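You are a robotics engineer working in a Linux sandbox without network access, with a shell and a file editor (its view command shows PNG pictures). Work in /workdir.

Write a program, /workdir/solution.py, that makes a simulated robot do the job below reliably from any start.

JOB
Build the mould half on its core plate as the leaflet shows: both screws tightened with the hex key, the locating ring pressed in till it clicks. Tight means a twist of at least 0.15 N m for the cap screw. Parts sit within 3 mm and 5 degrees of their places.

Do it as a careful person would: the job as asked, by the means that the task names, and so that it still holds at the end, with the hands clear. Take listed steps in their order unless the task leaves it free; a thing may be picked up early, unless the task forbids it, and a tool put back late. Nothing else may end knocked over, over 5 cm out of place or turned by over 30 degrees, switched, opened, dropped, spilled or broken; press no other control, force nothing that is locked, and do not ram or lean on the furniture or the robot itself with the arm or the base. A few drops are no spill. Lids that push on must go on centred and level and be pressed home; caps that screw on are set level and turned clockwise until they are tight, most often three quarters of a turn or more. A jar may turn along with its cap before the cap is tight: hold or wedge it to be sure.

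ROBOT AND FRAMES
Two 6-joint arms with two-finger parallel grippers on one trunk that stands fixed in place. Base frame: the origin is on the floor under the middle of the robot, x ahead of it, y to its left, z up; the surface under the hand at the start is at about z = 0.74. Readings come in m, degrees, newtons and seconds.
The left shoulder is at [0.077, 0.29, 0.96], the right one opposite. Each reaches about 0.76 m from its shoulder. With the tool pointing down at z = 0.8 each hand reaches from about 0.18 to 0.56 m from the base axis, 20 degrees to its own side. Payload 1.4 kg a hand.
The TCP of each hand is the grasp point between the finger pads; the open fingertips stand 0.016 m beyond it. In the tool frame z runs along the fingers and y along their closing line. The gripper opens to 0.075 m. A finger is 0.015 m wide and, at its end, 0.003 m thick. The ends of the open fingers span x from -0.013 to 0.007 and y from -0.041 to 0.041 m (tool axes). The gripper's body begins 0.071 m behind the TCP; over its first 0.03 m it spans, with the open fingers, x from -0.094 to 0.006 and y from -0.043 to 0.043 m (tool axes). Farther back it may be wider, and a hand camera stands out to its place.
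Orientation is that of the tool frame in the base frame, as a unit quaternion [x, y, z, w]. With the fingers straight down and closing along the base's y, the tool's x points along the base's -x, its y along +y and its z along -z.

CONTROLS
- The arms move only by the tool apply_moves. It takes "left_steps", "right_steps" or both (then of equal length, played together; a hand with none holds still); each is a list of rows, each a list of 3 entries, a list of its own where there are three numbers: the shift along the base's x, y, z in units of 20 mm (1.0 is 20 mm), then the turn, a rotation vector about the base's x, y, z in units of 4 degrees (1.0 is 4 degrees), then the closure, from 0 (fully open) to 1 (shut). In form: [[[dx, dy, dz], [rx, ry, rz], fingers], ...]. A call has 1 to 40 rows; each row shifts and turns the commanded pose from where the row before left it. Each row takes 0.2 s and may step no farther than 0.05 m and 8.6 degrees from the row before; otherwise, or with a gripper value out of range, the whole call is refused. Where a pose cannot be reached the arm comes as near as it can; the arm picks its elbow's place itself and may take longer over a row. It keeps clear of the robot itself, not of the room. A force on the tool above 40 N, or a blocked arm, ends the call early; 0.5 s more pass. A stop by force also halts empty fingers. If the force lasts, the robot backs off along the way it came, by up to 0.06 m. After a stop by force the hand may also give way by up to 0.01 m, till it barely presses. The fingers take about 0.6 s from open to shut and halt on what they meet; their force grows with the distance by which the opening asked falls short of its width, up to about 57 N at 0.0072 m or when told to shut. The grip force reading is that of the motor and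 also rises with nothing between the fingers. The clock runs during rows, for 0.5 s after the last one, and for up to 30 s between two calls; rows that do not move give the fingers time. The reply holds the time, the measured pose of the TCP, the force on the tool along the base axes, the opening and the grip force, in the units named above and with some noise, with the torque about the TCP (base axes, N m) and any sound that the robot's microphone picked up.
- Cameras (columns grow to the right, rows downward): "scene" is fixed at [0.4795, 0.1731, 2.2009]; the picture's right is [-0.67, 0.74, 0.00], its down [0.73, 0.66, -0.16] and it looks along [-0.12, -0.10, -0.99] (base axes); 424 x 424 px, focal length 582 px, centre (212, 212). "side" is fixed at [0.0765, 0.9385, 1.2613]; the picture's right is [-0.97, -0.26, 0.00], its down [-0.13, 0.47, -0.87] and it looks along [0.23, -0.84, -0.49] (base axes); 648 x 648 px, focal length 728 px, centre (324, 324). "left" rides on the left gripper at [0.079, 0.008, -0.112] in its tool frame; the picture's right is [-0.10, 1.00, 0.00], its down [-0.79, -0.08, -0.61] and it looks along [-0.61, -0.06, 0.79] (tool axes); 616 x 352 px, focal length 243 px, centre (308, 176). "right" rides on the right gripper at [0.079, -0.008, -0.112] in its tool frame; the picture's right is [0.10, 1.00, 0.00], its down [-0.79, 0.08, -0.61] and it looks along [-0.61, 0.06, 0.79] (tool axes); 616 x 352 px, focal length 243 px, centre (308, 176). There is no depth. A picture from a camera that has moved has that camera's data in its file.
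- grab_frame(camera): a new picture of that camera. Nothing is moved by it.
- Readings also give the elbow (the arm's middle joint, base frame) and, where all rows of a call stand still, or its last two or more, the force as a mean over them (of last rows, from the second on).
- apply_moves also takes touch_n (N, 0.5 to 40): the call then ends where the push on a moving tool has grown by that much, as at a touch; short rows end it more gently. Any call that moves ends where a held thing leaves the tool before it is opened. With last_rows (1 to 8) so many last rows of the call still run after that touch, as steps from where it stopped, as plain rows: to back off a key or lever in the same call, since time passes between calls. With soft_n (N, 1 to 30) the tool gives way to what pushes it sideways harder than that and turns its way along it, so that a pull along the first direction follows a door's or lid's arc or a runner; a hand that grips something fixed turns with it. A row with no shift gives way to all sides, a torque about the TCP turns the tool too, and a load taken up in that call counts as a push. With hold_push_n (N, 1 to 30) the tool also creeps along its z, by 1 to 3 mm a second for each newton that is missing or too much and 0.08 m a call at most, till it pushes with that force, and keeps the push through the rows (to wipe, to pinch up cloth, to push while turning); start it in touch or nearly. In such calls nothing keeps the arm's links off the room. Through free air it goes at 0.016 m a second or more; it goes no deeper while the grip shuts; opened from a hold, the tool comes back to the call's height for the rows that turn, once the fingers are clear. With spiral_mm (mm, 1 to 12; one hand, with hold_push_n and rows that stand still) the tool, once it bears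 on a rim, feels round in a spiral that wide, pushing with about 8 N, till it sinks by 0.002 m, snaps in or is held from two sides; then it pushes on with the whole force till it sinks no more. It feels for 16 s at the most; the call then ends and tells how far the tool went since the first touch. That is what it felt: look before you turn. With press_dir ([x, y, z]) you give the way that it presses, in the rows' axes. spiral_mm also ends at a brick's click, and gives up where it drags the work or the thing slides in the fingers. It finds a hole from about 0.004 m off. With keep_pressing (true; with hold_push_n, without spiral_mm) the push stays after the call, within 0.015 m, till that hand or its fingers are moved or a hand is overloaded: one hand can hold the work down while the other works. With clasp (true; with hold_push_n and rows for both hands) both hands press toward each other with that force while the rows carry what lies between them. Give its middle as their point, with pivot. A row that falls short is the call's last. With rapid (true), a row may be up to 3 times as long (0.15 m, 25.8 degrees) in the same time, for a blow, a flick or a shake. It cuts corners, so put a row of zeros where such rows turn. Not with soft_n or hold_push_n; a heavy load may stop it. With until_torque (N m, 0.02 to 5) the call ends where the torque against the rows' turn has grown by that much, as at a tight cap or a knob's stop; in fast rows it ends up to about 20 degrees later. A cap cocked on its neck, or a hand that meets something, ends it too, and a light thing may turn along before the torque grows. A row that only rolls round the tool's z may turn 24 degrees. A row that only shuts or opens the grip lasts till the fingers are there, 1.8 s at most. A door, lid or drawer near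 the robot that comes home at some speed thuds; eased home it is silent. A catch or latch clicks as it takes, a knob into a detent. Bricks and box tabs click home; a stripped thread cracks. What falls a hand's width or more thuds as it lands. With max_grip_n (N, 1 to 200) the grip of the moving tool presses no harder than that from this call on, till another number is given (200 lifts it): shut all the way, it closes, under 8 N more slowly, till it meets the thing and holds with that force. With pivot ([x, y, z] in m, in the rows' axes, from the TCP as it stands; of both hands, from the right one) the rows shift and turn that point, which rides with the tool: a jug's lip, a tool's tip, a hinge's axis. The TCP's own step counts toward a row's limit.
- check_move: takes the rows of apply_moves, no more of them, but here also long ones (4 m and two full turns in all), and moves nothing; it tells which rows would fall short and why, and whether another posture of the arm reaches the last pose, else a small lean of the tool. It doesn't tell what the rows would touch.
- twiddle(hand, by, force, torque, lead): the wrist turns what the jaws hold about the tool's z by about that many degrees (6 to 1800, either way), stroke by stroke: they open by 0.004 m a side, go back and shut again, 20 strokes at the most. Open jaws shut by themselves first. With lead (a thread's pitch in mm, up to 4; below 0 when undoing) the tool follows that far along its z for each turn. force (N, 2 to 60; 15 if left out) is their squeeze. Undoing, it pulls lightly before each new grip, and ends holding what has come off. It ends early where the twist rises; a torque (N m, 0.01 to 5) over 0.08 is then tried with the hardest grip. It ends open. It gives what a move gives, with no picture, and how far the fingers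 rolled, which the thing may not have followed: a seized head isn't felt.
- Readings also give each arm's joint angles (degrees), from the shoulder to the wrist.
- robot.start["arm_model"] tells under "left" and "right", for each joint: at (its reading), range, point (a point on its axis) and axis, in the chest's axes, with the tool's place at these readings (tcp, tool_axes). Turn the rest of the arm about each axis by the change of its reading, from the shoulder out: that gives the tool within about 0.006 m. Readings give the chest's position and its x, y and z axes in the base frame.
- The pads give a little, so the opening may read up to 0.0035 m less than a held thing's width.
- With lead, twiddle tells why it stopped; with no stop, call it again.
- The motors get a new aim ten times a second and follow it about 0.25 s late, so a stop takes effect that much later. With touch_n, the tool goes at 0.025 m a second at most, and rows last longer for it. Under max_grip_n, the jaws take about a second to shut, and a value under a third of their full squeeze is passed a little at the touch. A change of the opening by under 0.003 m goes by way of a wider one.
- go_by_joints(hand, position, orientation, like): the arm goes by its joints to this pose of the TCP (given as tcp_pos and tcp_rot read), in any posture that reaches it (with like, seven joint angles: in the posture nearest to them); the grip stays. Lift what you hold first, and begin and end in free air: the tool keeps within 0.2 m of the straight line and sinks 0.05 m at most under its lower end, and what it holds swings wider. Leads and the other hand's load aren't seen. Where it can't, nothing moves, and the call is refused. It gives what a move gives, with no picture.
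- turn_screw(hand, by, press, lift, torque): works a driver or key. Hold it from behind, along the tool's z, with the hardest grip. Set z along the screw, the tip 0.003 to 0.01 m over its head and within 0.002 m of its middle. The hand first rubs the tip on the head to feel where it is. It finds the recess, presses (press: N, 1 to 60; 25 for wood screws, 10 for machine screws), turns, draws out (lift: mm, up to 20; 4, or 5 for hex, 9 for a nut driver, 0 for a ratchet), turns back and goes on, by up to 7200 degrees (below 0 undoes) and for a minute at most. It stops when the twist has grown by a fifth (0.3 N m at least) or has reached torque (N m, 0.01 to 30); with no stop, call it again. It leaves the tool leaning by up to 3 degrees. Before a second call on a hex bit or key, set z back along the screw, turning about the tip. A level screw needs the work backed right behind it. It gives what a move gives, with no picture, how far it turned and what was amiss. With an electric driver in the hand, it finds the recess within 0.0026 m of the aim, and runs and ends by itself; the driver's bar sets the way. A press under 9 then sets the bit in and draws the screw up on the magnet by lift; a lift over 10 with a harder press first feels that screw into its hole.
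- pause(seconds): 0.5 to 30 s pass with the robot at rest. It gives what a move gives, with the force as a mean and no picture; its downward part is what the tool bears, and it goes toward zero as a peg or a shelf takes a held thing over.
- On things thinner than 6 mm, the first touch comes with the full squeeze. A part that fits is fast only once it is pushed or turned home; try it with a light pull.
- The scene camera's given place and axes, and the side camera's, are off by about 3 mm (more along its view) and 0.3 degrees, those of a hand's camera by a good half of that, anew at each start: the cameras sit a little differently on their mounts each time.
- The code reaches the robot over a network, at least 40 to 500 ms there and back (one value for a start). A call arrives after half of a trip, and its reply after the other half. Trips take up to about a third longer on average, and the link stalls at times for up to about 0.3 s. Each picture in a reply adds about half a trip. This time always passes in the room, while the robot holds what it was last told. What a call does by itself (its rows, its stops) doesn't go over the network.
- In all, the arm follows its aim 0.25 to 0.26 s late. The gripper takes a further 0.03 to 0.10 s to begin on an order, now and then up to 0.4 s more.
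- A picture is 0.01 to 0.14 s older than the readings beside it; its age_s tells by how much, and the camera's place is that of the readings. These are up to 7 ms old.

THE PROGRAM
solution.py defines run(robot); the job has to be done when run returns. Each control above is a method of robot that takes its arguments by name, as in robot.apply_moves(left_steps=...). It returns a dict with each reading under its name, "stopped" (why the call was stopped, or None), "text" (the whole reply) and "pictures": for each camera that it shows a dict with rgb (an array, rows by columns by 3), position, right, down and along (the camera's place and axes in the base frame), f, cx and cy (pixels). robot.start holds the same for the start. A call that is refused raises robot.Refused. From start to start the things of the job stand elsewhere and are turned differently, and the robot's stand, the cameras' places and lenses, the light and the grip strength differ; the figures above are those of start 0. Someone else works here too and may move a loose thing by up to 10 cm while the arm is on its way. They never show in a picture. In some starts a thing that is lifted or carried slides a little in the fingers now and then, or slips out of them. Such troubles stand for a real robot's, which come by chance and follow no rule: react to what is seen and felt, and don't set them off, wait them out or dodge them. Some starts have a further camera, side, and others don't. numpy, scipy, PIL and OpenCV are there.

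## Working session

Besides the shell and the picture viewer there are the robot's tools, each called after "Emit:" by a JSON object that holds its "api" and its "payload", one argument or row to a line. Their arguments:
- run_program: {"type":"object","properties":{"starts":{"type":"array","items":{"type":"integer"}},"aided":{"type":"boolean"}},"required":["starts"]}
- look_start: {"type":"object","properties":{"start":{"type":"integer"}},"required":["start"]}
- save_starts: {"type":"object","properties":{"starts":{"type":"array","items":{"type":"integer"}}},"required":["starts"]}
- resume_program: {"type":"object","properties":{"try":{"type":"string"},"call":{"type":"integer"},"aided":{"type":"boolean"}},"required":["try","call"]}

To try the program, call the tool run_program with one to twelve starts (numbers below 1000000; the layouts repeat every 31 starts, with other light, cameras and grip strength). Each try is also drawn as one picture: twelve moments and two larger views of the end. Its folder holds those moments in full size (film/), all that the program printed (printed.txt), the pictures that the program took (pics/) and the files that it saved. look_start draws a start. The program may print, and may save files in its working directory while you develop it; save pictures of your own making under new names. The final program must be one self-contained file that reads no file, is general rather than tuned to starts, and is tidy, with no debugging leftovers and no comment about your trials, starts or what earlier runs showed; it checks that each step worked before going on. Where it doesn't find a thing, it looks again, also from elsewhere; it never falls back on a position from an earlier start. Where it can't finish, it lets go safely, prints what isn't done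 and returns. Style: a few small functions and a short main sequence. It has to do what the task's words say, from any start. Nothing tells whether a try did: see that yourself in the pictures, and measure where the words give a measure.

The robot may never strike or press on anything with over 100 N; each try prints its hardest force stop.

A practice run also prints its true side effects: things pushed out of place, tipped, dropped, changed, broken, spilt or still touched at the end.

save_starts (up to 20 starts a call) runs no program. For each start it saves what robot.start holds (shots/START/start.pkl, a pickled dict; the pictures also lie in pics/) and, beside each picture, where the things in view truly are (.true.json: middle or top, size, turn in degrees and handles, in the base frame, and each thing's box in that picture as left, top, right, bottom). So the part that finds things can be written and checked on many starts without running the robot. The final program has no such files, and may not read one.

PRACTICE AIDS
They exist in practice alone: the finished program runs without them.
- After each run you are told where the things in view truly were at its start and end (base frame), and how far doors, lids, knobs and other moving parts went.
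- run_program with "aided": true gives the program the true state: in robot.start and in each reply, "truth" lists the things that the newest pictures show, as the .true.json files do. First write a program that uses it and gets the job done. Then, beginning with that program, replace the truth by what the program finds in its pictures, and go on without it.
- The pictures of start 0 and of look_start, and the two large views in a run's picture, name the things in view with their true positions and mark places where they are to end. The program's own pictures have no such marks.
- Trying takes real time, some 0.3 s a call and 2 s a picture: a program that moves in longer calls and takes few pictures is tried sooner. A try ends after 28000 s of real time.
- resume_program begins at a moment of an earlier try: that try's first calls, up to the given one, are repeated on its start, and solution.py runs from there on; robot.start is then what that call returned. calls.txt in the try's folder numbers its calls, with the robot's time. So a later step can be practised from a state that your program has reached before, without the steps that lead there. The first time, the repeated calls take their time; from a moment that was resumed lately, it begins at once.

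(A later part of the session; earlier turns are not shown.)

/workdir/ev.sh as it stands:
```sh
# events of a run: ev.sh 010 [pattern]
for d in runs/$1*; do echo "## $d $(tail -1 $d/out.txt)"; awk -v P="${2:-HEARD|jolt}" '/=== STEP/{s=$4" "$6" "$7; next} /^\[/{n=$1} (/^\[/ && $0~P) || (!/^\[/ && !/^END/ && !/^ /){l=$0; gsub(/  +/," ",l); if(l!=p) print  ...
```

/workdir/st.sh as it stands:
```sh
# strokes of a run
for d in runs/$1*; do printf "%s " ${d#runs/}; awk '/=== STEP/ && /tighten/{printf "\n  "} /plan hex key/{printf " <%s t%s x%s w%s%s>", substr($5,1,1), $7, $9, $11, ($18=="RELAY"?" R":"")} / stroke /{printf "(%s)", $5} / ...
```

Emit:
{"api": "run_program", "payload": {
  "starts": [6,12,16,18,29,26,28,20,25,10,17,4],
  "aided": true
}}

```text
start 6: the program ran to its end; ended at 1873 s after 793 calls; force stops 0; side effects: none; picture: runs/015_start6/film.png
truly, at the start (base frame, m): core plate middle [0.546, 0.168, 0.787], turned -13.0 degrees; support plate middle [0.386, 0.354, 0.745], turned -38.0 degrees; pin retainer middle [0.514, 0.352, 0.746], turned -75.0 degrees; ejector plate middle [0.614, 0.314, 0.744], turned -81.0 degrees; clamp plate middle [0.368, 0.106, 0.746], turned -92.0 degrees; core insert middle [0.324, -0.071, 0.751], turned -52.0 degrees; ejector pin middle [0.536, -0.035, 0.78], turned -122.0 degrees; core insert middle [0.333, -0.218, 0.751], turned -179.0 degrees; ejector pin middle [0.512, -0.073, 0.78], turned -122.0 degrees; core insert middle [0.596, -0.293, 0.751], turned 27.0 degrees; ejector pin middle [0.488, -0.111, 0.78], turned -122.0 degrees; core insert middle [0.453, -0.326, 0.751], turned -159.0 degrees; ejector pin middle [0.464, -0.149, 0.78], turned -122.0 degrees; sprue puller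 middle [0.44, -0.187, 0.774], turned -122.0 degrees; return spring middle [0.66, 0.479, 0.753], turned -6.0 degrees; spacer block middle [0.391, 0.534, 0.771], turned 29.0 degrees
truly, at the end (base frame, m): core plate middle [0.546, 0.168, 0.787], turned -12.0 degrees; support plate middle [0.386, 0.354, 0.745], turned -38.0 degrees; pin retainer middle [0.514, 0.352, 0.746], turned -75.0 degrees; ejector plate middle [0.614, 0.314, 0.744], turned -81.0 degrees; clamp plate middle [0.546, 0.168, 0.832], turned -12.0 degrees; core insert middle [0.324, -0.071, 0.751], turned -52.0 degrees; ejector pin middle [0.536, -0.035, 0.78], turned -122.0 degrees; core insert middle [0.333, -0.218, 0.751], turned -179.0 degrees; ejector pin middle [0.512, -0.073, 0.78], turned -122.0 degrees; core insert middle [0.596, -0.293, 0.751], turned 27.0 degrees; ejector pin middle [0.488, -0.111, 0.78], turned -122.0 degrees; core insert middle [0.453, -0.326, 0.751], turned -159.0 degrees; ejector pin middle [0.464, -0.15, 0.78], turned -122.0 degrees; sprue puller middle [0.44, -0.188, 0.774], turned -122.0 degrees; return spring middle [0.66, 0.479, 0.753], turned -6.0 degrees; spacer block middle [0.474, 0.184, 0.795], turned -12.0 degrees

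start 12: the program ran to its end; ended at 2057 s after 996 calls; force stops 0; side effects: none; picture: runs/015_start12/film.png
truly, at the start (base frame, m): core plate middle [0.509, 0.072, 0.787], turned -97.0 degrees; support plate middle [0.392, 0.268, 0.745], turned 0.0 degrees; pin retainer middle [0.344, 0.377, 0.746], turned -108.0 degrees; ejector plate middle [0.573, 0.429, 0.744], turned -129.0 degrees; clamp plate middle [0.398, 0.077, 0.746], turned -97.0 degrees; core insert middle [0.553, -0.374, 0.751], turned -57.0 degrees; ejector pin middle [0.579, -0.103, 0.78], turned -95.0 degrees; core insert middle [0.482, -0.188, 0.751], turned 165.0 degrees; ejector pin middle [0.575, -0.148, 0.78], turned -95.0 degrees; core insert middle [0.387, -0.171, 0.751], turned 74.0 degrees; ejector pin middle [0.571, -0.192, 0.78], turned -95.0 degrees; core insert middle [0.5, -0.393, 0.751], turned 164.0 degrees; ejector pin middle [0.567, -0.237, 0.78], turned -95.0 degrees; sprue puller middle [0.563, -0.282, 0.774], turned -95.0 degrees; return spring middle [0.327, -0.025, 0.753], turned 35.0 degrees; spacer block middle [0.531, 0.268, 0.771], turned 133.0 degrees
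truly, at the end (base frame, m): core plate middle [0.508, 0.072, 0.787], turned -97.0 degrees; support plate middle [0.392, 0.268, 0.745], turned 0.0 degrees; pin retainer middle [0.344, 0.377, 0.746], turned -108.0 degrees; ejector plate middle [0.573, 0.429, 0.744], turned -129.0 degrees; clamp plate middle [0.508, 0.072, 0.832], turned 83.0 degrees; core insert middle [0.553, -0.374, 0.751], turned -57.0 degrees; ejector pin middle [0.579, -0.103, 0.78], turned -95.0 degrees; core insert middle [0.482, -0.188, 0.751], turned 165.0 degrees; ejector pin middle [0.575, -0.148, 0.78], turned -95.0 degrees; core insert middle [0.387, -0.171, 0.751], turned 74.0 degrees; ejector pin middle [0.571, -0.192, 0.78], turned -95.0 degrees; core insert middle [0.5, -0.393, 0.751], turned 164.0 degrees; ejector pin middle [0.567, -0.237, 0.78], turned -95.0 degrees; sprue puller middle [0.563, -0.282, 0.774], turned -95.0 degrees; return spring middle [0.327, -0.025, 0.753], turned 35.0 degrees; spacer block middle [0.499, -0.002, 0.795], turned 83.0 degrees

start 16: the program ran to its end; ended at 1965 s after 736 calls; force stops 0; side effects: none; picture: runs/015_start16/film.png
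truly, at the start (base frame, m): core plate middle [0.404, -0.314, 0.787], turned 135.0 degrees; support plate middle [0.388, -0.104, 0.745], turned -48.0 degrees; pin retainer middle [0.656, -0.046, 0.746], turned 147.0 degrees; ejector plate middle [0.49, -0.198, 0.744], turned 53.0 degrees; clamp plate middle [0.284, -0.217, 0.746], turned 36.0 degrees; core insert middle [0.057, -0.634, 0.751], turned -166.0 degrees; ejector pin middle [0.277, -0.427, 0.78], turned -134.0 degrees; core insert middle [-0.06, -0.536, 0.751], turned 137.0 degrees; ejector pin middle [0.246, -0.46, 0.78], turned -134.0 degrees; core insert middle [0.143, -0.484, 0.751], turned 82.0 degrees; ejector pin middle [0.215, -0.492, 0.78], turned -134.0 degrees; core insert middle [0.297, -0.679, 0.751], turned -48.0 degrees; ejector pin middle [0.184, -0.525, 0.78], turned -134.0 degrees; sprue puller middle [0.152, -0.557, 0.774], turned -134.0 degrees; return spring middle [0.587, -0.094, 0.753], turned -167.0 degrees; spacer block middle [0.704, -0.223, 0.771], turned 20.0 degrees
truly, at the end (base frame, m): core plate middle [0.404, -0.314, 0.787], turned 135.0 degrees; support plate middle [0.388, -0.104, 0.745], turned -48.0 degrees; pin retainer middle [0.656, -0.046, 0.746], turned 147.0 degrees; ejector plate middle [0.49, -0.198, 0.744], turned 53.0 degrees; clamp plate middle [0.404, -0.314, 0.832], turned -45.0 degrees; core insert middle [0.057, -0.634, 0.751], turned -166.0 degrees; ejector pin middle [0.277, -0.427, 0.78], turned -134.0 degrees; core insert middle [-0.06, -0.536, 0.751], turned 137.0 degrees; ejector pin middle [0.246, -0.46, 0.78], turned -134.0 degrees; core insert middle [0.143, -0.484, 0.751], turned 82.0 degrees; ejector pin middle [0.215, -0.492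, 0.78], turned -134.0 degrees; core insert middle [0.297, -0.679, 0.751], turned -48.0 degrees; ejector pin middle [0.184, -0.525, 0.78], turned -134.0 degrees; sprue puller middle [0.152, -0.557, 0.774], turned -134.0 degrees; return spring middle [0.587, -0.094, 0.753], turned -167.0 degrees; spacer block middle [0.352, -0.262, 0.795], turned -46.0 degrees

start 18: the program ran to its end; ended at 2585 s after 1198 calls; force stops 0; side effects: none; picture: runs/015_start18/film.png
truly, at the start (base frame, m): core plate middle [0.538, 0.079, 0.787], turned -81.0 degrees; support plate middle [0.342, 0.176, 0.745], turned 41.0 degrees; pin retainer middle [0.428, 0.447, 0.746], turned 49.0 degrees; ejector plate middle [0.595, 0.379, 0.744], turned 173.0 degrees; clamp plate middle [0.364, 0.015, 0.746], turned -12.0 degrees; core insert middle [0.542, -0.071, 0.751], turned -107.0 degrees; ejector pin middle [0.526, -0.15, 0.78], turned -89.0 degrees; core insert middle [0.435, -0.345, 0.751], turned -10.0 degrees; ejector pin middle [0.527, -0.195, 0.78], turned -89.0 degrees; core insert middle [0.337, -0.161, 0.751], turned -142.0 degrees; ejector pin middle [0.527, -0.24, 0.78], turned -89.0 degrees; core insert middle [0.428, -0.066, 0.751], turned 55.0 degrees; ejector pin middle [0.527, -0.285, 0.78], turned -89.0 degrees; sprue puller middle [0.528, -0.33, 0.774], turned -89.0 degrees; return spring middle [0.706, 0.477, 0.753], turned 45.0 degrees; spacer block middle [0.475, 0.332, 0.771], turned 79.0 degrees
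truly, at the end (base frame, m): core plate middle [0.537, 0.078, 0.787], turned -81.0 degrees; support plate middle [0.342, 0.176, 0.745], turned 41.0 degrees; pin retainer middle [0.428, 0.447, 0.746], turned 49.0 degrees; ejector plate middle [0.595, 0.379, 0.744], turned 173.0 degrees; clamp plate middle [0.537, 0.078, 0.832], turned -80.0 degrees; core insert middle [0.542, -0.071, 0.751], turned -107.0 degrees; ejector pin middle [0.526, -0.15, 0.78], turned -89.0 degrees; core insert middle [0.435, -0.345, 0.751], turned -10.0 degrees; ejector pin middle [0.527, -0.195, 0.78], turned -89.0 degrees; core insert middle [0.337, -0.161, 0.751], turned -142.0 degrees; ejector pin middle [0.527, -0.24, 0.78], turned -89.0 degrees; core insert middle [0.428, -0.066, 0.751], turned 55.0 degrees; ejector pin middle [0.527, -0.285, 0.78], turned -89.0 degrees; sprue puller middle [0.528, -0.33, 0.774], turned -89.0 degrees; return spring middle [0.706, 0.477, 0.753], turned 45.0 degrees; spacer block middle [0.549, 0.005, 0.795], turned -81.0 degrees

start 29: the program ran to its end; ended at 2596 s after 1133 calls; force stops 1, the hardest at 40 N; side effects: none; picture: runs/015_start29/film.png
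truly, at the start (base frame, m): core plate middle [0.592, -0.078, 0.787], turned 82.0 degrees; support plate middle [0.346, 0.178, 0.745], turned -108.0 degrees; pin retainer middle [0.472, 0.137, 0.746], turned -82.0 degrees; ejector plate middle [0.597, 0.237, 0.744], turned -24.0 degrees; clamp plate middle [0.4, -0.05, 0.746], turned -91.0 degrees; core insert middle [0.491, -0.155, 0.751], turned -150.0 degrees; ejector pin middle [0.528, -0.231, 0.78], turned -84.0 degrees; core insert middle [0.483, -0.482, 0.751], turned 162.0 degrees; ejector pin middle [0.533, -0.275, 0.78], turned -84.0 degrees; core insert middle [0.634, -0.488, 0.751], turned -111.0 degrees; ejector pin middle [0.538, -0.32, 0.78], turned -84.0 degrees; core insert middle [0.333, 0.04, 0.751], turned -24.0 degrees; ejector pin middle [0.543, -0.365, 0.78], turned -84.0 degrees; sprue puller middle [0.548, -0.41, 0.774], turned -84.0 degrees; return spring middle [0.562, 0.098, 0.753], turned 30.0 degrees; spacer block middle [0.489, -0.039, 0.771], turned 175.0 degrees
truly, at the end (base frame, m): core plate middle [0.592, -0.078, 0.787], turned 82.0 degrees; support plate middle [0.346, 0.178, 0.745], turned -108.0 degrees; pin retainer middle [0.472, 0.137, 0.746], turned -82.0 degrees; ejector plate middle [0.597, 0.237, 0.744], turned -24.0 degrees; clamp plate middle [0.592, -0.078, 0.832], turned -98.0 degrees; core insert middle [0.491, -0.155, 0.751], turned -150.0 degrees; ejector pin middle [0.528, -0.231, 0.78], turned -84.0 degrees; core insert middle [0.483, -0.482, 0.751], turned 162.0 degrees; ejector pin middle [0.533, -0.275, 0.78], turned -84.0 degrees; core insert middle [0.634, -0.488, 0.751], turned -111.0 degrees; ejector pin middle [0.538, -0.32, 0.78], turned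 -84.0 degrees; core insert middle [0.333, 0.04, 0.751], turned -24.0 degrees; ejector pin middle [0.543, -0.365, 0.78], turned -84.0 degrees; sprue puller middle [0.548, -0.41, 0.774], turned -84.0 degrees; return spring middle [0.562, 0.098, 0.753], turned 30.0 degrees; spacer block middle [0.582, -0.151, 0.795], turned 82.0 degrees

start 26: the program ran to its end; ended at 2002 s after 900 calls; force stops 0; side effects: none; picture: runs/015_start26/film.png
truly, at the start (base frame, m): core plate middle [0.51, 0.018, 0.787], turned 3.0 degrees; support plate middle [0.389, 0.353, 0.745], turned 90.0 degrees; pin retainer middle [0.467, 0.143, 0.746], turned -34.0 degrees; ejector plate middle [0.589, 0.166, 0.744], turned -106.0 degrees; clamp plate middle [0.337, 0.107, 0.746], turned -88.0 degrees; core insert middle [0.383, -0.289, 0.751], turned -122.0 degrees; ejector pin middle [0.52, -0.255, 0.78], turned -69.0 degrees; core insert middle [0.46, -0.261, 0.751], turned -172.0 degrees; ejector pin middle [0.536, -0.297, 0.78], turned -69.0 degrees; core insert middle [0.51, -0.077, 0.751], turned 148.0 degrees; core insert middle [0.411, -0.386, 0.751], turned 96.0 degrees; ejector pin middle [0.569, -0.381, 0.78], turned -69.0 degrees; sprue puller middle [0.585, -0.423, 0.774], turned -69.0 degrees; return spring middle [0.571, 0.375, 0.753], turned 98.0 degrees; spacer block middle [0.479, 0.268, 0.771], turned 133.0 degrees; return spring middle [0.452, 0.377, 0.753], turned -74.0 degrees
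truly, at the end (base frame, m): core plate middle [0.51, 0.018, 0.787], turned 3.0 degrees; support plate middle [0.389, 0.353, 0.745], turned 90.0 degrees; pin retainer middle [0.467, 0.143, 0.746], turned -34.0 degrees; ejector plate middle [0.589, 0.166, 0.744], turned -106.0 degrees; clamp plate middle [0.509, 0.018, 0.832], turned -177.0 degrees; core insert middle [0.383, -0.289, 0.751], turned -122.0 degrees; ejector pin middle [0.52, -0.255, 0.78], turned -69.0 degrees; core insert middle [0.46, -0.261, 0.751], turned -172.0 degrees; ejector pin middle [0.536, -0.297, 0.78], turned -69.0 degrees; core insert middle [0.51, -0.077, 0.751], turned 148.0 degrees; ejector pin middle [0.552, -0.339, 0.78], turned -69.0 degrees; core insert middle [0.411, -0.386, 0.751], turned 96.0 degrees; ejector pin middle [0.569, -0.381, 0.78], turned -69.0 degrees; sprue puller middle [0.585, -0.423, 0.774], turned -69.0 degrees; return spring middle [0.571, 0.375, 0.753], turned 98.0 degrees; spacer block middle [0.584, 0.022, 0.795], turned -177.0 degrees

start 28: the program ran to its end; ended at 1646 s after 749 calls; force stops 0; side effects: none; picture: runs/015_start28/film.png
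truly, at the start (base frame, m): core plate middle [0.464, 0.061, 0.787], turned 71.0 degrees; support plate middle [0.549, 0.557, 0.745], turned 133.0 degrees; pin retainer middle [0.477, 0.266, 0.746], turned 92.0 degrees; ejector plate middle [0.655, 0.407, 0.744], turned -9.0 degrees; clamp plate middle [0.317, 0.262, 0.746], turned -68.0 degrees; core insert middle [0.27, -0.291, 0.751], turned 130.0 degrees; ejector pin middle [0.498, -0.073, 0.78], turned -97.0 degrees; core insert middle [0.69, -0.311, 0.751], turned -142.0 degrees; ejector pin middle [0.493, -0.118, 0.78], turned -97.0 degrees; core insert middle [0.373, -0.094, 0.751], turned -106.0 degrees; ejector pin middle [0.487, -0.163, 0.78], turned -97.0 degrees; core insert middle [0.29, -0.069, 0.751], turned 153.0 degrees; ejector pin middle [0.482, -0.207, 0.78], turned -97.0 degrees; sprue puller middle [0.476, -0.252, 0.774], turned -97.0 degrees; return spring middle [0.295, 0.439, 0.753], turned 48.0 degrees; spacer block middle [0.587, 0.195, 0.771], turned 162.0 degrees
truly, at the end (base frame, m): core plate middle [0.464, 0.061, 0.787], turned 71.0 degrees; support plate middle [0.549, 0.557, 0.745], turned 133.0 degrees; pin retainer middle [0.477, 0.266, 0.746], turned 92.0 degrees; ejector plate middle [0.655, 0.407, 0.744], turned -9.0 degrees; clamp plate middle [0.464, 0.061, 0.832], turned 71.0 degrees; core insert middle [0.27, -0.291, 0.751], turned 130.0 degrees; core insert middle [0.69, -0.311, 0.751], turned -142.0 degrees; ejector pin middle [0.493, -0.118, 0.78], turned -97.0 degrees; core insert middle [0.373, -0.094, 0.751], turned -106.0 degrees; ejector pin middle [0.487, -0.163, 0.78], turned -97.0 degrees; core insert middle [0.29, -0.069, 0.751], turned 153.0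 degrees; ejector pin middle [0.482, -0.207, 0.78], turned -97.0 degrees; sprue puller middle [0.476, -0.252, 0.774], turned -97.0 degrees; return spring middle [0.295, 0.439, 0.753], turned 48.0 degrees; spacer block middle [0.44, -0.009, 0.795], turned 71.0 degrees; return spring middle [0.402, 0.552, 0.753], turned -77.0 degrees

start 20: the program ran to its end; ended at 1862 s after 813 calls; force stops 0; side effects: none; picture: runs/015_start20/film.png
truly, at the start (base frame, m): core plate middle [0.544, -0.034, 0.787], turned -102.0 degrees; support plate middle [0.407, 0.154, 0.745], turned 21.0 degrees; pin retainer middle [0.389, 0.285, 0.746], turned 169.0 degrees; ejector plate middle [0.556, 0.223, 0.744], turned 126.0 degrees; clamp plate middle [0.4, -0.054, 0.746], turned 109.0 degrees; core insert middle [0.317, -0.479, 0.751], turned -13.0 degrees; ejector pin middle [0.506, -0.22, 0.78], turned -93.0 degrees; core insert middle [0.779, -0.278, 0.751], turned -177.0 degrees; ejector pin middle [0.503, -0.265, 0.78], turned -93.0 degrees; core insert middle [0.381, -0.197, 0.751], turned 95.0 degrees; ejector pin middle [0.5, -0.31, 0.78], turned -93.0 degrees; core insert middle [0.347, -0.275, 0.751], turned 138.0 degrees; ejector pin middle [0.498, -0.355, 0.78], turned -93.0 degrees; sprue puller middle [0.495, -0.4, 0.774], turned -93.0 degrees; return spring middle [0.316, 0.025, 0.753], turned 7.0 degrees; spacer block middle [0.679, 0.398, 0.771], turned 57.0 degrees
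truly, at the end (base frame, m): core plate middle [0.543, -0.034, 0.787], turned -102.0 degrees; support plate middle [0.407, 0.154, 0.745], turned 21.0 degrees; pin retainer middle [0.389, 0.285, 0.746], turned 169.0 degrees; ejector plate middle [0.556, 0.223, 0.744], turned 126.0 degrees; clamp plate middle [0.543, -0.034, 0.832], turned 77.0 degrees; core insert middle [0.317, -0.479, 0.751], turned -13.0 degrees; ejector pin middle [0.506, -0.22, 0.78], turned -93.0 degrees; core insert middle [0.779, -0.278, 0.751], turned -177.0 degrees; ejector pin middle [0.503, -0.265, 0.78], turned -93.0 degrees; core insert middle [0.381, -0.197, 0.751], turned 95.0 degrees; ejector pin middle [0.5, -0.31, 0.78], turned -93.0 degrees; core insert middle [0.347, -0.275, 0.751], turned 138.0 degrees; ejector pin middle [0.498, -0.355, 0.78], turned -93.0 degrees; sprue puller middle [0.495, -0.4, 0.774], turned -93.0 degrees; return spring middle [0.316, 0.025, 0.753], turned 7.0 degrees; spacer block middle [0.528, -0.106, 0.795], turned 78.0 degrees

start 25: the program ran to its end; ended at 1745 s after 611 calls; force stops 0; side effects: none; picture: runs/015_start25/film.png
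truly, at the start (base frame, m): core plate middle [0.358, -0.095, 0.787], turned -98.0 degrees; support plate middle [0.243, 0.408, 0.745], turned -79.0 degrees; pin retainer middle [0.34, 0.198, 0.746], turned -89.0 degrees; ejector plate middle [0.461, 0.15, 0.744], turned 68.0 degrees; clamp plate middle [0.232, -0.08, 0.746], turned -86.0 degrees; core insert middle [0.215, -0.231, 0.751], turned 161.0 degrees; ejector pin middle [0.38, -0.239, 0.78], turned -84.0 degrees; core insert middle [0.264, -0.396, 0.751], turned 157.0 degrees; ejector pin middle [0.385, -0.284, 0.78], turned -84.0 degrees; core insert middle [0.256, -0.294, 0.751], turned 26.0 degrees; ejector pin middle [0.39, -0.329, 0.78], turned -84.0 degrees; core insert middle [0.187, -0.408, 0.751], turned -127.0 degrees; ejector pin middle [0.394, -0.374, 0.78], turned -84.0 degrees; sprue puller middle [0.399, -0.418, 0.774], turned -84.0 degrees; return spring middle [0.37, 0.309, 0.753], turned -160.0 degrees; spacer block middle [0.459, 0.347, 0.771], turned -5.0 degrees
truly, at the end (base frame, m): core plate middle [0.358, -0.095, 0.787], turned -98.0 degrees; support plate middle [0.243, 0.408, 0.745], turned -79.0 degrees; pin retainer middle [0.34, 0.198, 0.746], turned -89.0 degrees; ejector plate middle [0.461, 0.15, 0.744], turned 68.0 degrees; clamp plate middle [0.358, -0.095, 0.832], turned -98.0 degrees; core insert middle [0.215, -0.231, 0.751], turned 161.0 degrees; ejector pin middle [0.38, -0.239, 0.78], turned -84.0 degrees; core insert middle [0.264, -0.396, 0.751], turned 157.0 degrees; ejector pin middle [0.385, -0.284, 0.78], turned -84.0 degrees; core insert middle [0.256, -0.294, 0.751], turned 26.0 degrees; ejector pin middle [0.39, -0.329, 0.78], turned -84.0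 degrees; core insert middle [0.187, -0.408, 0.751], turned -127.0 degrees; ejector pin middle [0.394, -0.374, 0.78], turned -84.0 degrees; sprue puller middle [0.399, -0.418, 0.774], turned -84.0 degrees; return spring middle [0.37, 0.309, 0.753], turned -160.0 degrees; spacer block middle [0.348, -0.168, 0.795], turned -98.0 degrees

start 10: the program ran to its end; ended at 2131 s after 820 calls; force stops 0; side effects: none; picture: runs/015_start10/film.png
truly, at the start (base frame, m): core plate middle [0.56, -0.034, 0.787], turned -74.0 degrees; support plate middle [0.334, 0.222, 0.745], turned 94.0 degrees; pin retainer middle [0.641, 0.417, 0.746], turned 160.0 degrees; ejector plate middle [0.544, 0.177, 0.744], turned 125.0 degrees; clamp plate middle [0.425, 0.008, 0.746], turned -102.0 degrees; core insert middle [0.388, -0.126, 0.751], turned 157.0 degrees; ejector pin middle [0.532, -0.195, 0.78], turned -103.0 degrees; core insert middle [0.343, -0.212, 0.751], turned -100.0 degrees; ejector pin middle [0.522, -0.239, 0.78], turned -103.0 degrees; core insert middle [0.39, -0.259, 0.751], turned 178.0 degrees; ejector pin middle [0.511, -0.282, 0.78], turned -103.0 degrees; core insert middle [0.504, -0.436, 0.751], turned 161.0 degrees; ejector pin middle [0.501, -0.326, 0.78], turned -103.0 degrees; sprue puller middle [0.491, -0.37, 0.774], turned -103.0 degrees; return spring middle [0.431, 0.343, 0.753], turned -115.0 degrees; spacer block middle [0.418, 0.255, 0.771], turned 77.0 degrees
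truly, at the end (base frame, m): core plate middle [0.56, -0.034, 0.787], turned -74.0 degrees; support plate middle [0.334, 0.222, 0.745], turned 94.0 degrees; pin retainer middle [0.641, 0.417, 0.746], turned 160.0 degrees; ejector plate middle [0.544, 0.177, 0.744], turned 125.0 degrees; clamp plate middle [0.56, -0.034, 0.832], turned -74.0 degrees; core insert middle [0.388, -0.126, 0.751], turned 157.0 degrees; ejector pin middle [0.532, -0.195, 0.78], turned -103.0 degrees; core insert middle [0.343, -0.212, 0.751], turned -100.0 degrees; ejector pin middle [0.522, -0.239, 0.78], turned -103.0 degrees; core insert middle [0.39, -0.259, 0.751], turned 178.0 degrees; ejector pin middle [0.512, -0.282, 0.78], turned -103.0 degrees; core insert middle [0.504, -0.436, 0.751], turned 161.0 degrees; ejector pin middle [0.501, -0.326, 0.78], turned -103.0 degrees; sprue puller middle [0.491, -0.37, 0.774], turned -103.0 degrees; return spring middle [0.431, 0.343, 0.753], turned -115.0 degrees; spacer block middle [0.581, -0.105, 0.795], turned -74.0 degrees

start 17: the program ran to its end; ended at 2232 s after 860 calls; force stops 0; side effects: none; picture: runs/015_start17/film.png
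truly, at the start (base frame, m): core plate middle [0.449, 0.041, 0.787], turned 92.0 degrees; support plate middle [0.498, 0.373, 0.745], turned -54.0 degrees; pin retainer middle [0.45, 0.21, 0.746], turned -92.0 degrees; ejector plate middle [0.556, 0.146, 0.744], turned -73.0 degrees; clamp plate middle [0.312, 0.089, 0.746], turned -77.0 degrees; core insert middle [0.456, -0.221, 0.751], turned -72.0 degrees; ejector pin middle [0.509, -0.17, 0.78], turned -88.0 degrees; core insert middle [0.357, -0.406, 0.751], turned -95.0 degrees; ejector pin middle [0.511, -0.215, 0.78], turned -88.0 degrees; core insert middle [0.325, -0.05, 0.751], turned -164.0 degrees; ejector pin middle [0.513, -0.26, 0.78], turned -88.0 degrees; core insert middle [0.382, -0.252, 0.751], turned 26.0 degrees; ejector pin middle [0.515, -0.304, 0.78], turned -88.0 degrees; sprue puller middle [0.517, -0.349, 0.774], turned -88.0 degrees; return spring middle [0.329, 0.237, 0.753], turned 64.0 degrees; spacer block middle [0.297, 0.475, 0.771], turned -164.0 degrees
truly, at the end (base frame, m): core plate middle [0.449, 0.041, 0.787], turned 91.0 degrees; support plate middle [0.498, 0.373, 0.745], turned -54.0 degrees; pin retainer middle [0.45, 0.21, 0.746], turned -92.0 degrees; ejector plate middle [0.556, 0.146, 0.744], turned -73.0 degrees; clamp plate middle [0.449, 0.041, 0.832], turned -89.0 degrees; core insert middle [0.456, -0.221, 0.751], turned -72.0 degrees; ejector pin middle [0.509, -0.17, 0.78], turned -88.0 degrees; core insert middle [0.357, -0.406, 0.751], turned -95.0 degrees; ejector pin middle [0.511, -0.215, 0.78], turned -88.0 degrees; core insert middle [0.325, -0.05, 0.751], turned -164.0 degrees; ejector pin middle [0.513, -0.26, 0.78], turned -88.0 degrees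; core insert middle [0.382, -0.252, 0.751], turned 26.0 degrees; ejector pin middle [0.515, -0.304, 0.78], turned -88.0 degrees; sprue puller middle [0.517, -0.349, 0.774], turned -88.0 degrees; return spring middle [0.329, 0.237, 0.753], turned 64.0 degrees; spacer block middle [0.447, 0.115, 0.795], turned 91.0 degrees

start 4: the program ran to its end; ended at 2297 s after 942 calls; force stops 0; side effects: none; picture: runs/015_start4/film.png
truly, at the start (base frame, m): core plate middle [0.414, 0.01, 0.787], turned -110.0 degrees; support plate middle [0.262, 0.319, 0.745], turned 95.0 degrees; pin retainer middle [0.385, 0.289, 0.746], turned 57.0 degrees; ejector plate middle [0.541, 0.335, 0.744], turned 164.0 degrees; clamp plate middle [0.258, 0.057, 0.746], turned -80.0 degrees; core insert middle [0.311, -0.127, 0.751], turned -83.0 degrees; ejector pin middle [0.482, -0.166, 0.78], turned -90.0 degrees; core insert middle [0.331, -0.212, 0.751], turned 108.0 degrees; ejector pin middle [0.482, -0.211, 0.78], turned -90.0 degrees; core insert middle [0.393, -0.31, 0.751], turned -105.0 degrees; ejector pin middle [0.482, -0.256, 0.78], turned -90.0 degrees; core insert middle [0.411, -0.362, 0.751], turned 135.0 degrees; ejector pin middle [0.482, -0.301, 0.78], turned -90.0 degrees; sprue puller middle [0.482, -0.346, 0.774], turned -90.0 degrees; return spring middle [0.27, 0.413, 0.753], turned 30.0 degrees; spacer block middle [0.552, 0.141, 0.771], turned -120.0 degrees
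truly, at the end (base frame, m): core plate middle [0.414, 0.01, 0.787], turned -110.0 degrees; support plate middle [0.262, 0.319, 0.745], turned 95.0 degrees; pin retainer middle [0.385, 0.289, 0.746], turned 57.0 degrees; ejector plate middle [0.541, 0.335, 0.744], turned 164.0 degrees; clamp plate middle [0.413, 0.01, 0.832], turned 70.0 degrees; core insert middle [0.311, -0.127, 0.751], turned -83.0 degrees; ejector pin middle [0.482, -0.166, 0.78], turned -90.0 degrees; core insert middle [0.331, -0.212, 0.751], turned 108.0 degrees; ejector pin middle [0.482, -0.211, 0.78], turned -90.0 degrees; core insert middle [0.393, -0.31, 0.751], turned -105.0 degrees; ejector pin middle [0.482, -0.256, 0.78], turned -90.0 degrees; core insert middle [0.411, -0.362, 0.751], turned 135.0 degrees; ejector pin middle [0.482, -0.301, 0.78], turned -90.0 degrees; sprue puller middle [0.482, -0.346, 0.774], turned -90.0 degrees; return spring middle [0.27, 0.413, 0.753], turned 30.0 degrees; spacer block middle [0.388, -0.06, 0.795], turned 70.0 degrees
```

```bash
cd /workdir; sh st.sh 015 | cut -c1-200; sh ev.sh 015 | cut -c1-150
```

```text
015_start10 
   <r t58 x0 w16>(126)DDDDDDDDDDDDDDDDT
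  (66)DDDDDDDDDDDDDDDDDDDDDDDDDDDDDDDT
015_start12 
   <r t38 x0 w70 R> <r t58 x0 w16>(66)sDDDDDDxxDDDDDDsxDDsDDDDxxDDDDsDDT
  (126)xDsDDDDDDDDDDDDsDT
015_start16 !
   <r t30 x0 w16>(126)xssDDDDDDDDDDDDsDT
  (186)xsDDDDDDDsssT
015_start17 
   <r t30 x0 w70 R> <r t38 x0 w16>(126)sDDDDDDDDDsDxsDDDT
   <r t45 x0 w16>(66)sDDDDDDDDDDDDDDDDDDDDDDDDDDDDDDDT
015_start18 
   <r t30 x0 w70 R> <r t45 x0 w16>(66)sDDDDDDDDDDDDDDDsDDDDDDDDDDDDDDT
   <r t58 x0 w16>(66)DDDsDDDDDDDDDDDDDDDDDDDDDDDxxDDDDDDDT!
015_start20 
   <r t45 x0 w16>(66)xxDDDDDDDDDDsDDDDDDDDDDDDDDDDDDDxDT
  (126)sDDDDDDDDDDDDDDDT
015_start25 
   <r t30 x0 w16>(126)sDDDDDDDDDDsDDDDT
  (186)xDsDsDssDsDT
015_start26 
   <r t58 x0 w16>(66)sDDDDDDDDDDDDDxDDDDDDDDsDDDDDDDDDT
  (126)sDDDDDsDDDDDDDDDT
015_start28 
   <r t20 x0 w16 R> <l t58 x0 w16>(126)sDDsDsDDDDDsDDDDT
  (126)sDDDsDDDDDDDDDDDT
015_start29 
   <r t30 x0 w70 R> <r t52 x0 w16>(66)xxxxx! <r t52 x0 w16>(66)sDDDDDDDDDxxxxx! <r t52 x0 w16>(66)sDDDDDDDDDDDDDDDDsDDDDT
  (126)sDDDDDDDDDDDDDDDT!
015_start4 
   <r t10 x0 w16 R> <r t58 x0 w16>(126)xxxsDsDDDDDDsDDDsDDDDDsDDDDDDDsDDDT
  (126)xxDDDDDDDDDDDDDsDD! <r t30 x0 w16>(186)sDDDDT
015_start6 
   <r t10 x0 w16 R> <l t64 x0 w16>(126)xsxDDsDxDDxDssDsDsDsT
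  (126)sxsxxsDDDDDDD! <l t52 x0 w16>(126)DDDDDsDDDDT
## runs/015_start10 END calls 820 real 1656 cpu 43
<7 t=426 > [229] jolt hex key [-0.57 0.14 0. 0.18 -0.18 -0.08] [0.65 0.67]
[247] jolt hex key [ 0.01 -0.03 0.09 -0.01 -0.5 0.02] [0.65 0.66]
<8 t=1078 > [465] jolt hex key [-0.4 -0.03 -0.46 -0.09 0.03 -0.1 ] [0.77 0.82]
[569] jolt hex key [-0.86 -0.09 0.01 -0.09 0.25 -0.03] [0.73 0.78]
<10 t=2050 > [785] the locating ring is not where it was
[815] HEARD snap
<12 t=2124 > [819] The mould half is built.
## runs/015_start12 END calls 996 real 1824 cpu 48
<7 t=300 > [309] jolt hex key [-4.11 -0.41 0.54 -0.41 3.05 0.37] [0.58 0.67]
[315] jolt hex key [-1.87 0.16 1.01 0.27 1.41 -0.43] [0.62 0.73]
[348] jolt hex key [-2.33 -0.06 -1.31 0.02 1.44 -0.12] [0.71 0.73]
[438] jolt hex key [-1.91 -0.1 1.25 -0.23 1.23 0.36] [0.63 0.71]
[550] jolt hex key [-0.12 0.04 1.8 -0.08 0.07 0.14] [0.58 0.64]
[620] jolt hex key [-3.63 -0.21 0.48 -0.26 2.69 0.24] [0.58 0.68]
[635] jolt hex key [ 0.04 -0.04 1.8 0.09 -0.49 -0.15] [0.58 0.68]
[641] jolt hex key [-0.05 0.01 -0.74 0.07 -0.26 -0.07] [0.68 0.71]
[655] jolt hex key [-0.04 -0.06 2.17 -0.12 -0.19 0.18] [0.63 0.71]
<10 t=1987 > [985] jolt locating ring [ 0.19 0.11 3.37 0.25 -0.09 0.03] [0.21 0.7 ]
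[991] HEARD snap
<12 t=2052 > [995] The mould half is built.
## runs/015_start16 END calls 736 real 1552 cpu 54
<1 t=0 > [38] the right arm needs more room from the robot's body
[80] jolt ejector plate [ 2.35 -1.71 -1.76 0.05 0.1 -0.69] [0.49 0.59]
<4 clamp plate> [264] jolt clamp plate [-1.05 0.43 -0.52 1.05 1.78 0.21] [0.62 0.76]
<7 t=654 > [369] jolt hex key [-0.24 0.03 -0.26 0.13 -0.01 -0.13] [0.71 0.82]
<10 t=1904 > [718] jolt locating ring [-0.79 0.1 0.8 0.13 3.07 0. ] [0.64 0.73]
[720] jolt locating ring [-0.99 0.07 1.59 1.05 1.81 0. ] [0.55 0.67]
[725] jolt locating ring [ 0.28 -0.11 4.11 -0.04 0.4 -0.02] [0.52 0.66]
[732] HEARD snap
<12 t=1960 > [735] The mould half is built.
## runs/015_start17 END calls 860 real 1734 cpu 46
<1 t=0 > [8] jolt locating ring [ 0.71 -2.41 -0.24 0. 0. 0.33] [0.54 0.72]
<10 t=2160 > [849] jolt locating ring [ 0.29 -0.1 3.38 0.3 0.02 -0.07] [0.15 0.71]
[856] HEARD snap
<12 t=2226 > [859] The mould half is built.
## runs/015_start18 END calls 1198 real 2151 cpu 55
<6 cap screw> [152] jolt ejector plate [-0.51 -5.75 0.77 0.11 0.04 0.21] [0.54 0.6 ]
<7 t=337 > [260] jolt hex key [-0.14 -0.03 2.63 -0.01 -0.29 -0.05] [0.64 0.8 ]
<8 t=1269 > [607] jolt hex key [-0.68 -0.16 -0.22 0.47 0.36 -0.46] [0.51 0.58]
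[631] jolt hex key [-0.91 -0.01 0.19 0.77 0.52 -1.27] [0.59 0.67]
[669] jolt hex key [-0.17 -0.03 2.64 -0.25 0.05 0.4 ] [0.57 0.65]
[702] jolt hex key [ 0.27 0.18 2.27 0.63 -0.24 -0.7 ] [0.5 0.59]
[705] jolt hex key [ 0.13 0.07 -0.24 0.68 0.25 -1.3 ] [0.53 0.64]
[746] jolt hex key [ 4.35 0.17 0.23 0.09 -3.38 0.51] [0.49 0.57]
[764] jolt hex key [-0.54 0.13 0.14 0.52 0.32 -0.86] [0.57 0.64]
[779] jolt hex key [-0.15 0.16 0.04 0.69 0.11 -1.02] [0.55 0.63]
[785] jolt hex key [ 0.26 -0.12 1.94 -0.56 -0.04 0.61] [0.64 0.73]
[788] jolt hex key [-0.54 -0.11 0.01 -0.1 0.2 0.62] [0.57 0.65]
[800] jolt hex key [ 0.28 0.12 1.83 0.38 -0.27 -0.46] [0.53 0.63]
[880] jolt hex key [-0.02 0.18 0.02 0.64 -0.11 -1.08] [0.6 0.67]
[917] jolt hex key [-0.51 0.17 0.1 0.64 0.23 -1.18] [0.58 0.66]
[949] jolt hex key [-1. 0.14 -0.01 0.59 0.48 -0.84] [0.59 0.65]
[970] jolt hex key [ 0.43 0.16 -0.48 0.69 -0.22 -0.41] [0.55 0.61]
[973] jolt hex key [-0.46 0.14 -0.01 0.77 0.28 -1.5 ] [0.49 0.67]
[1040] jolt hex key [-0.29 0.12 0.1 0.49 0.07 -0.75] [0.58 0.69]
[1057] jolt hex key [ 0.11 0.28 -0.12 1. -0.02 -1.23] [0.57 0.68]
<10 t=2386 > [1126] jolt locating ring [ 3.38 -0.14 0.25 0.02 -0.03 -0.04] [0.54 0.69]
[1126] the locating ring is not where it was
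[1134] jolt locating ring [ 3.89 -0.54 0.39 -0.03 -0.02 -4.04] [0.51 0.72]
[1136] the locating ring is not where it was
[1144] jolt locating ring [ 4.39 -0.66 0.35 -0.04 -0.03 -2.33] [0.54 0.75]
[1150] the locating ring slipped out of the fingers
[1160] jolt locating ring [ 4.03 -0.6 0.26 -0.03 -0.03 -2.19] [0.49 0.73]
[1162] the locating ring is not where it was
[1170] jolt locating ring [ 4.05 -1.28 0.22 -0.03 -0.02 -2.33] [0.52 0.72]
[1193] HEARD snap
<12 t=2580 > [1197] The mould half is built.
## runs/015_start20 END calls 813 real 1553 cpu 39
<1 t=0 > [16] jolt pin retainer [ 0.64 -3.02 -0.07 -0.03 0.01 0.07] [0.37 0.94]
<4 clamp plate> [98] jolt clamp plate [-0.13 0.1 -0.49 0.3 0.42 0.14] [0.57 0.67]
<10 t=1806 > [802] jolt locating ring [ 0.37 0.18 3.86 -0.66 -0.15 -0.05] [0.15 0.7 ]
[809] HEARD snap
<12 t=1856 > [812] The mould half is built.
## runs/015_start25 END calls 611 real 1406 cpu 101
<1 t=0 > [43] jolt return spring [-4.2 3.41 0.46 0. -0. 0.45] [0.43 0.53]
<7 t=456 > [366] jolt hex key [ 0.05 0.36 -0.34 0.06 0.23 -0.03] [0.3 0.77]
<10 t=1585 > [560] the locating ring is not where it was
[568] jolt locating ring [ 3.5 -0.1 0.14 0.01 0.02 0.73] [0.5 0.76]
[574] jolt locating ring [ 0.05 0.08 0.31 0.43 0.57 -0. ] [0.53 0.71]
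[599] jolt locating ring [ 0.12 -0.34 2.92 0.4 -0.5 -0.07] [0.19 0.64]
[606] HEARD snap
<12 t=1738 > [610] The mould half is built.
## runs/015_start26 END calls 900 real 1711 cpu 44
<7 t=328 > [182] jolt hex key [-3.78 -0.23 1.58 -0.17 2.34 0.02] [0.81 0.88]
[185] jolt hex key [-0.52 0.09 -0.6 0.07 -0.08 0.05] [0.91 0.92]
[198] jolt hex key [-1.94 -0.1 -1.15 -0.03 0.7 0.02] [0.86 0.87]
[276] jolt hex key [-0.58 -0.03 -0.27 -0.01 -0.01 -0.03] [0.91 0.94]
[311] jolt hex key [-1.61 -0.05 -0.9 0.02 0.55 -0.08] [0.89 0.89]
[323] jolt hex key [-0.77 -0. -0.19 0.01 0.15 0. ] [0.91 0.93]
[343] jolt hex key [-0.49 -0. -0.52 0.01 -0. -0.01] [0.92 0.95]
[359] jolt hex key [ 0.05 0.25 0.26 0.05 0.35 -0.02] [0.61 0.79]
[370] jolt hex key [-0.38 0.01 0.05 0.04 -0.37 0.02] [0.88 0.9 ]
[387] jolt hex key [-0.19 -0.28 0.24 -0.43 0.76 0. ] [0.4 0.73]
[389] jolt hex key [-0.84 0.45 -0.75 0.37 0.24 -0.02] [0.94 0.92]
[396] jolt hex key [ 0.17 -0.84 0.62 -0.75 0.08 -0. ] [0.51 0.79]
[404] jolt hex key [-0.56 0.93 -0.61 0.73 -0.04 0.03] [0.93 0.91]
[416] jolt hex key [-0.74 -0.02 0.12 -0.01 0.16 -0.01] [0.9 0.95]
[446] jolt hex key [-0.46 -0.02 -0.36 0.01 -0.09 -0.01] [0.95 0.95]
[478] jolt hex key [ 0.3 0.02 2.05 0.03 -1.02 0.04] [0.88 0.92]
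[510] jolt hex key [-0.87 -0.38 -2.3 -0.01 1.13 0.02] [0.37 0.66]
[544] jolt hex key [ 0.2 -0. -0.16 0.01 -0.72 -0. ] [0.87 0.91]
[615] jolt hex key [ 0.25 0.01 0.09 0.02 -0.88 -0.01] [0.9 0.94]
<10 t=1931 > [888] jolt locating ring [0.78 0.04 3.28 0.33 0. 0.04] [0.21 0.79]
[896] HEARD snap
<12 t=1997 > [899] The mould half is built.
## runs/015_start28 END calls 749 real 1358 cpu 40
<7 t=281 > [188] jolt hex key [ 0.27 -0.76 -0.27 -0.65 -0.19 0.03] [0.86 0.89]
[260] jolt hex key [-0.16 0.03 0.12 -0.02 0.04 0.01] [0.83 0.83]
[263] jolt hex key [-0.29 0.02 0.28 -0. 0.11 -0.03] [0.79 0.81]
[365] jolt hex key [ 0.34 -0.01 0.02 0.02 -0.31 0.02] [0.79 0.79]
<10 t=1516 > [715] jolt locating ring [ 1.96 -2.24 -0.27 0.01 0. 0.1 ] [0.48 0.59]
[717] the locating ring is not where it was
[721] jolt locating ring [-0.25 0.5 5.3 -0.15 -0.05 0.05] [0.26 0.59]
[738] jolt locating ring [-0.17 -0.26 4.47 0.16 -0.27 -0. ] [0.3 0.61]
[745] HEARD snap
<12 t=1642 > [748] The mould half is built.
## runs/015_start29 END calls 1133 real 2278 cpu 57
<4 clamp plate> [119] jolt clamp plate [ 1.37 0.5 -0.63 -0.42 -0.06 0.24] [0.6 0.78]
<7 t=322 > [178] jolt hex key [ 0.01 0.31 -0.27 0.11 -0.08 -0.13] [0.86 0.94]
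[262] the hex key needs a new grip
<10 t=2328 > [1018] the locating ring is not where it was
[1024] jolt locating ring [ 3.63 0.03 0.14 -0. 0.04 0.18] [0.61 0.7 ]
[1034] jolt locating ring [-0.62 -0.07 0.92 -0.27 2.79 -0. ] [0.55 0.65]
[1064] the right arm was stopped in row 26 (right hand): the force on the tool pas
[1070] jolt locating ring [-1.33 0.09 -0.3 0.05 -2.06 -0. ] [0.48 0.65]
[1094] jolt locating ring [-0.56 -0.5 0.22 -0.58 -0.68 0. ] [0.56 0.69]
[1122] jolt locating ring [-0.47 0.71 3.62 -0.23 -0.42 -0.02] [0.13 0.62]
[1129] HEARD snap
<12 t=2591 > [1132] The mould half is built.
## runs/015_start4 END calls 942 real 1892 cpu 42
<7 t=329 > [383] jolt hex key [-0.29 0. -0.46 -0.01 -0.17 0. ] [0.9 0.93]
[414] jolt hex key [ 0.07 -0. -0.14 -0. -0.36 -0. ] [0.92 0.93]
<8 t=1366 > [579] jolt hex key [-0.01 -0.1 1.37 -0.02 -0.63 0.06] [0.75 0.79]
[597] jolt core insert [-2.19 3.12 -0.03 0. 0.01 -2.27] [0.25 0.89]
[609] jolt locating ring [-5.22 5.8 -2.57 -0.01 -0.02 0.13] [0.26 0.86]
[609] jolt core insert [-6.56 4.31 -2.55 0. 0.01 -0.04] [0.28 0.75]
[776] the hex key needs a new grip
[796] jolt core insert [ 5.92 -1.74 -1.88 0. -0.01 1.15] [0.39 0.9 ]
[804] jolt core insert [ 4.36 -2.6 -1.55 0.02 -0.03 -1.97] [0.37 0.89]
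[808] jolt locating ring [ 2.55 -3.23 0.69 -0.01 0. -1.43] [0.28 0.78]
[840] jolt hex key [-0.31 -0.1 0.94 0.02 -0.54 -0.04] [0.85 0.92]
[865] jolt hex key [-0.28 -0.08 1.01 0.02 -0.55 -0.04] [0.87 0.93]
<10 t=2205 > [900] jolt locating ring [-0.16 1.09 0.72 -0. 0. 0.18] [0.75 0.82]
[902] the locating ring is not where it was
[904] jolt locating ring [-3.35 0.17 0.39 0.01 0. 1.54] [0.49 0.75]
[938] HEARD snap
<12 t=2291 > [941] The mould half is built.
## runs/015_start6 END calls 793 real 1628 cpu 38
<5 cap screw> [121] jolt cap screw [ 0.08 -0.03 -0.06 -0.28 0.24 0. ] [0.77 0.84]
<8 t=1029 > [484] jolt hex key [-2.16 0.12 -0.54 -0.01 1.48 0.24] [0.81 0.91]
[601] the hex key needs a new grip
<9 t=1800 > [754] jolt hex key [-0.6 -0.06 1. -0.24 0.12 0.33] [0.85 0.93]
<10 t=1825 > [789] HEARD snap
<12 t=1869 > [792] The mould half is built.
```

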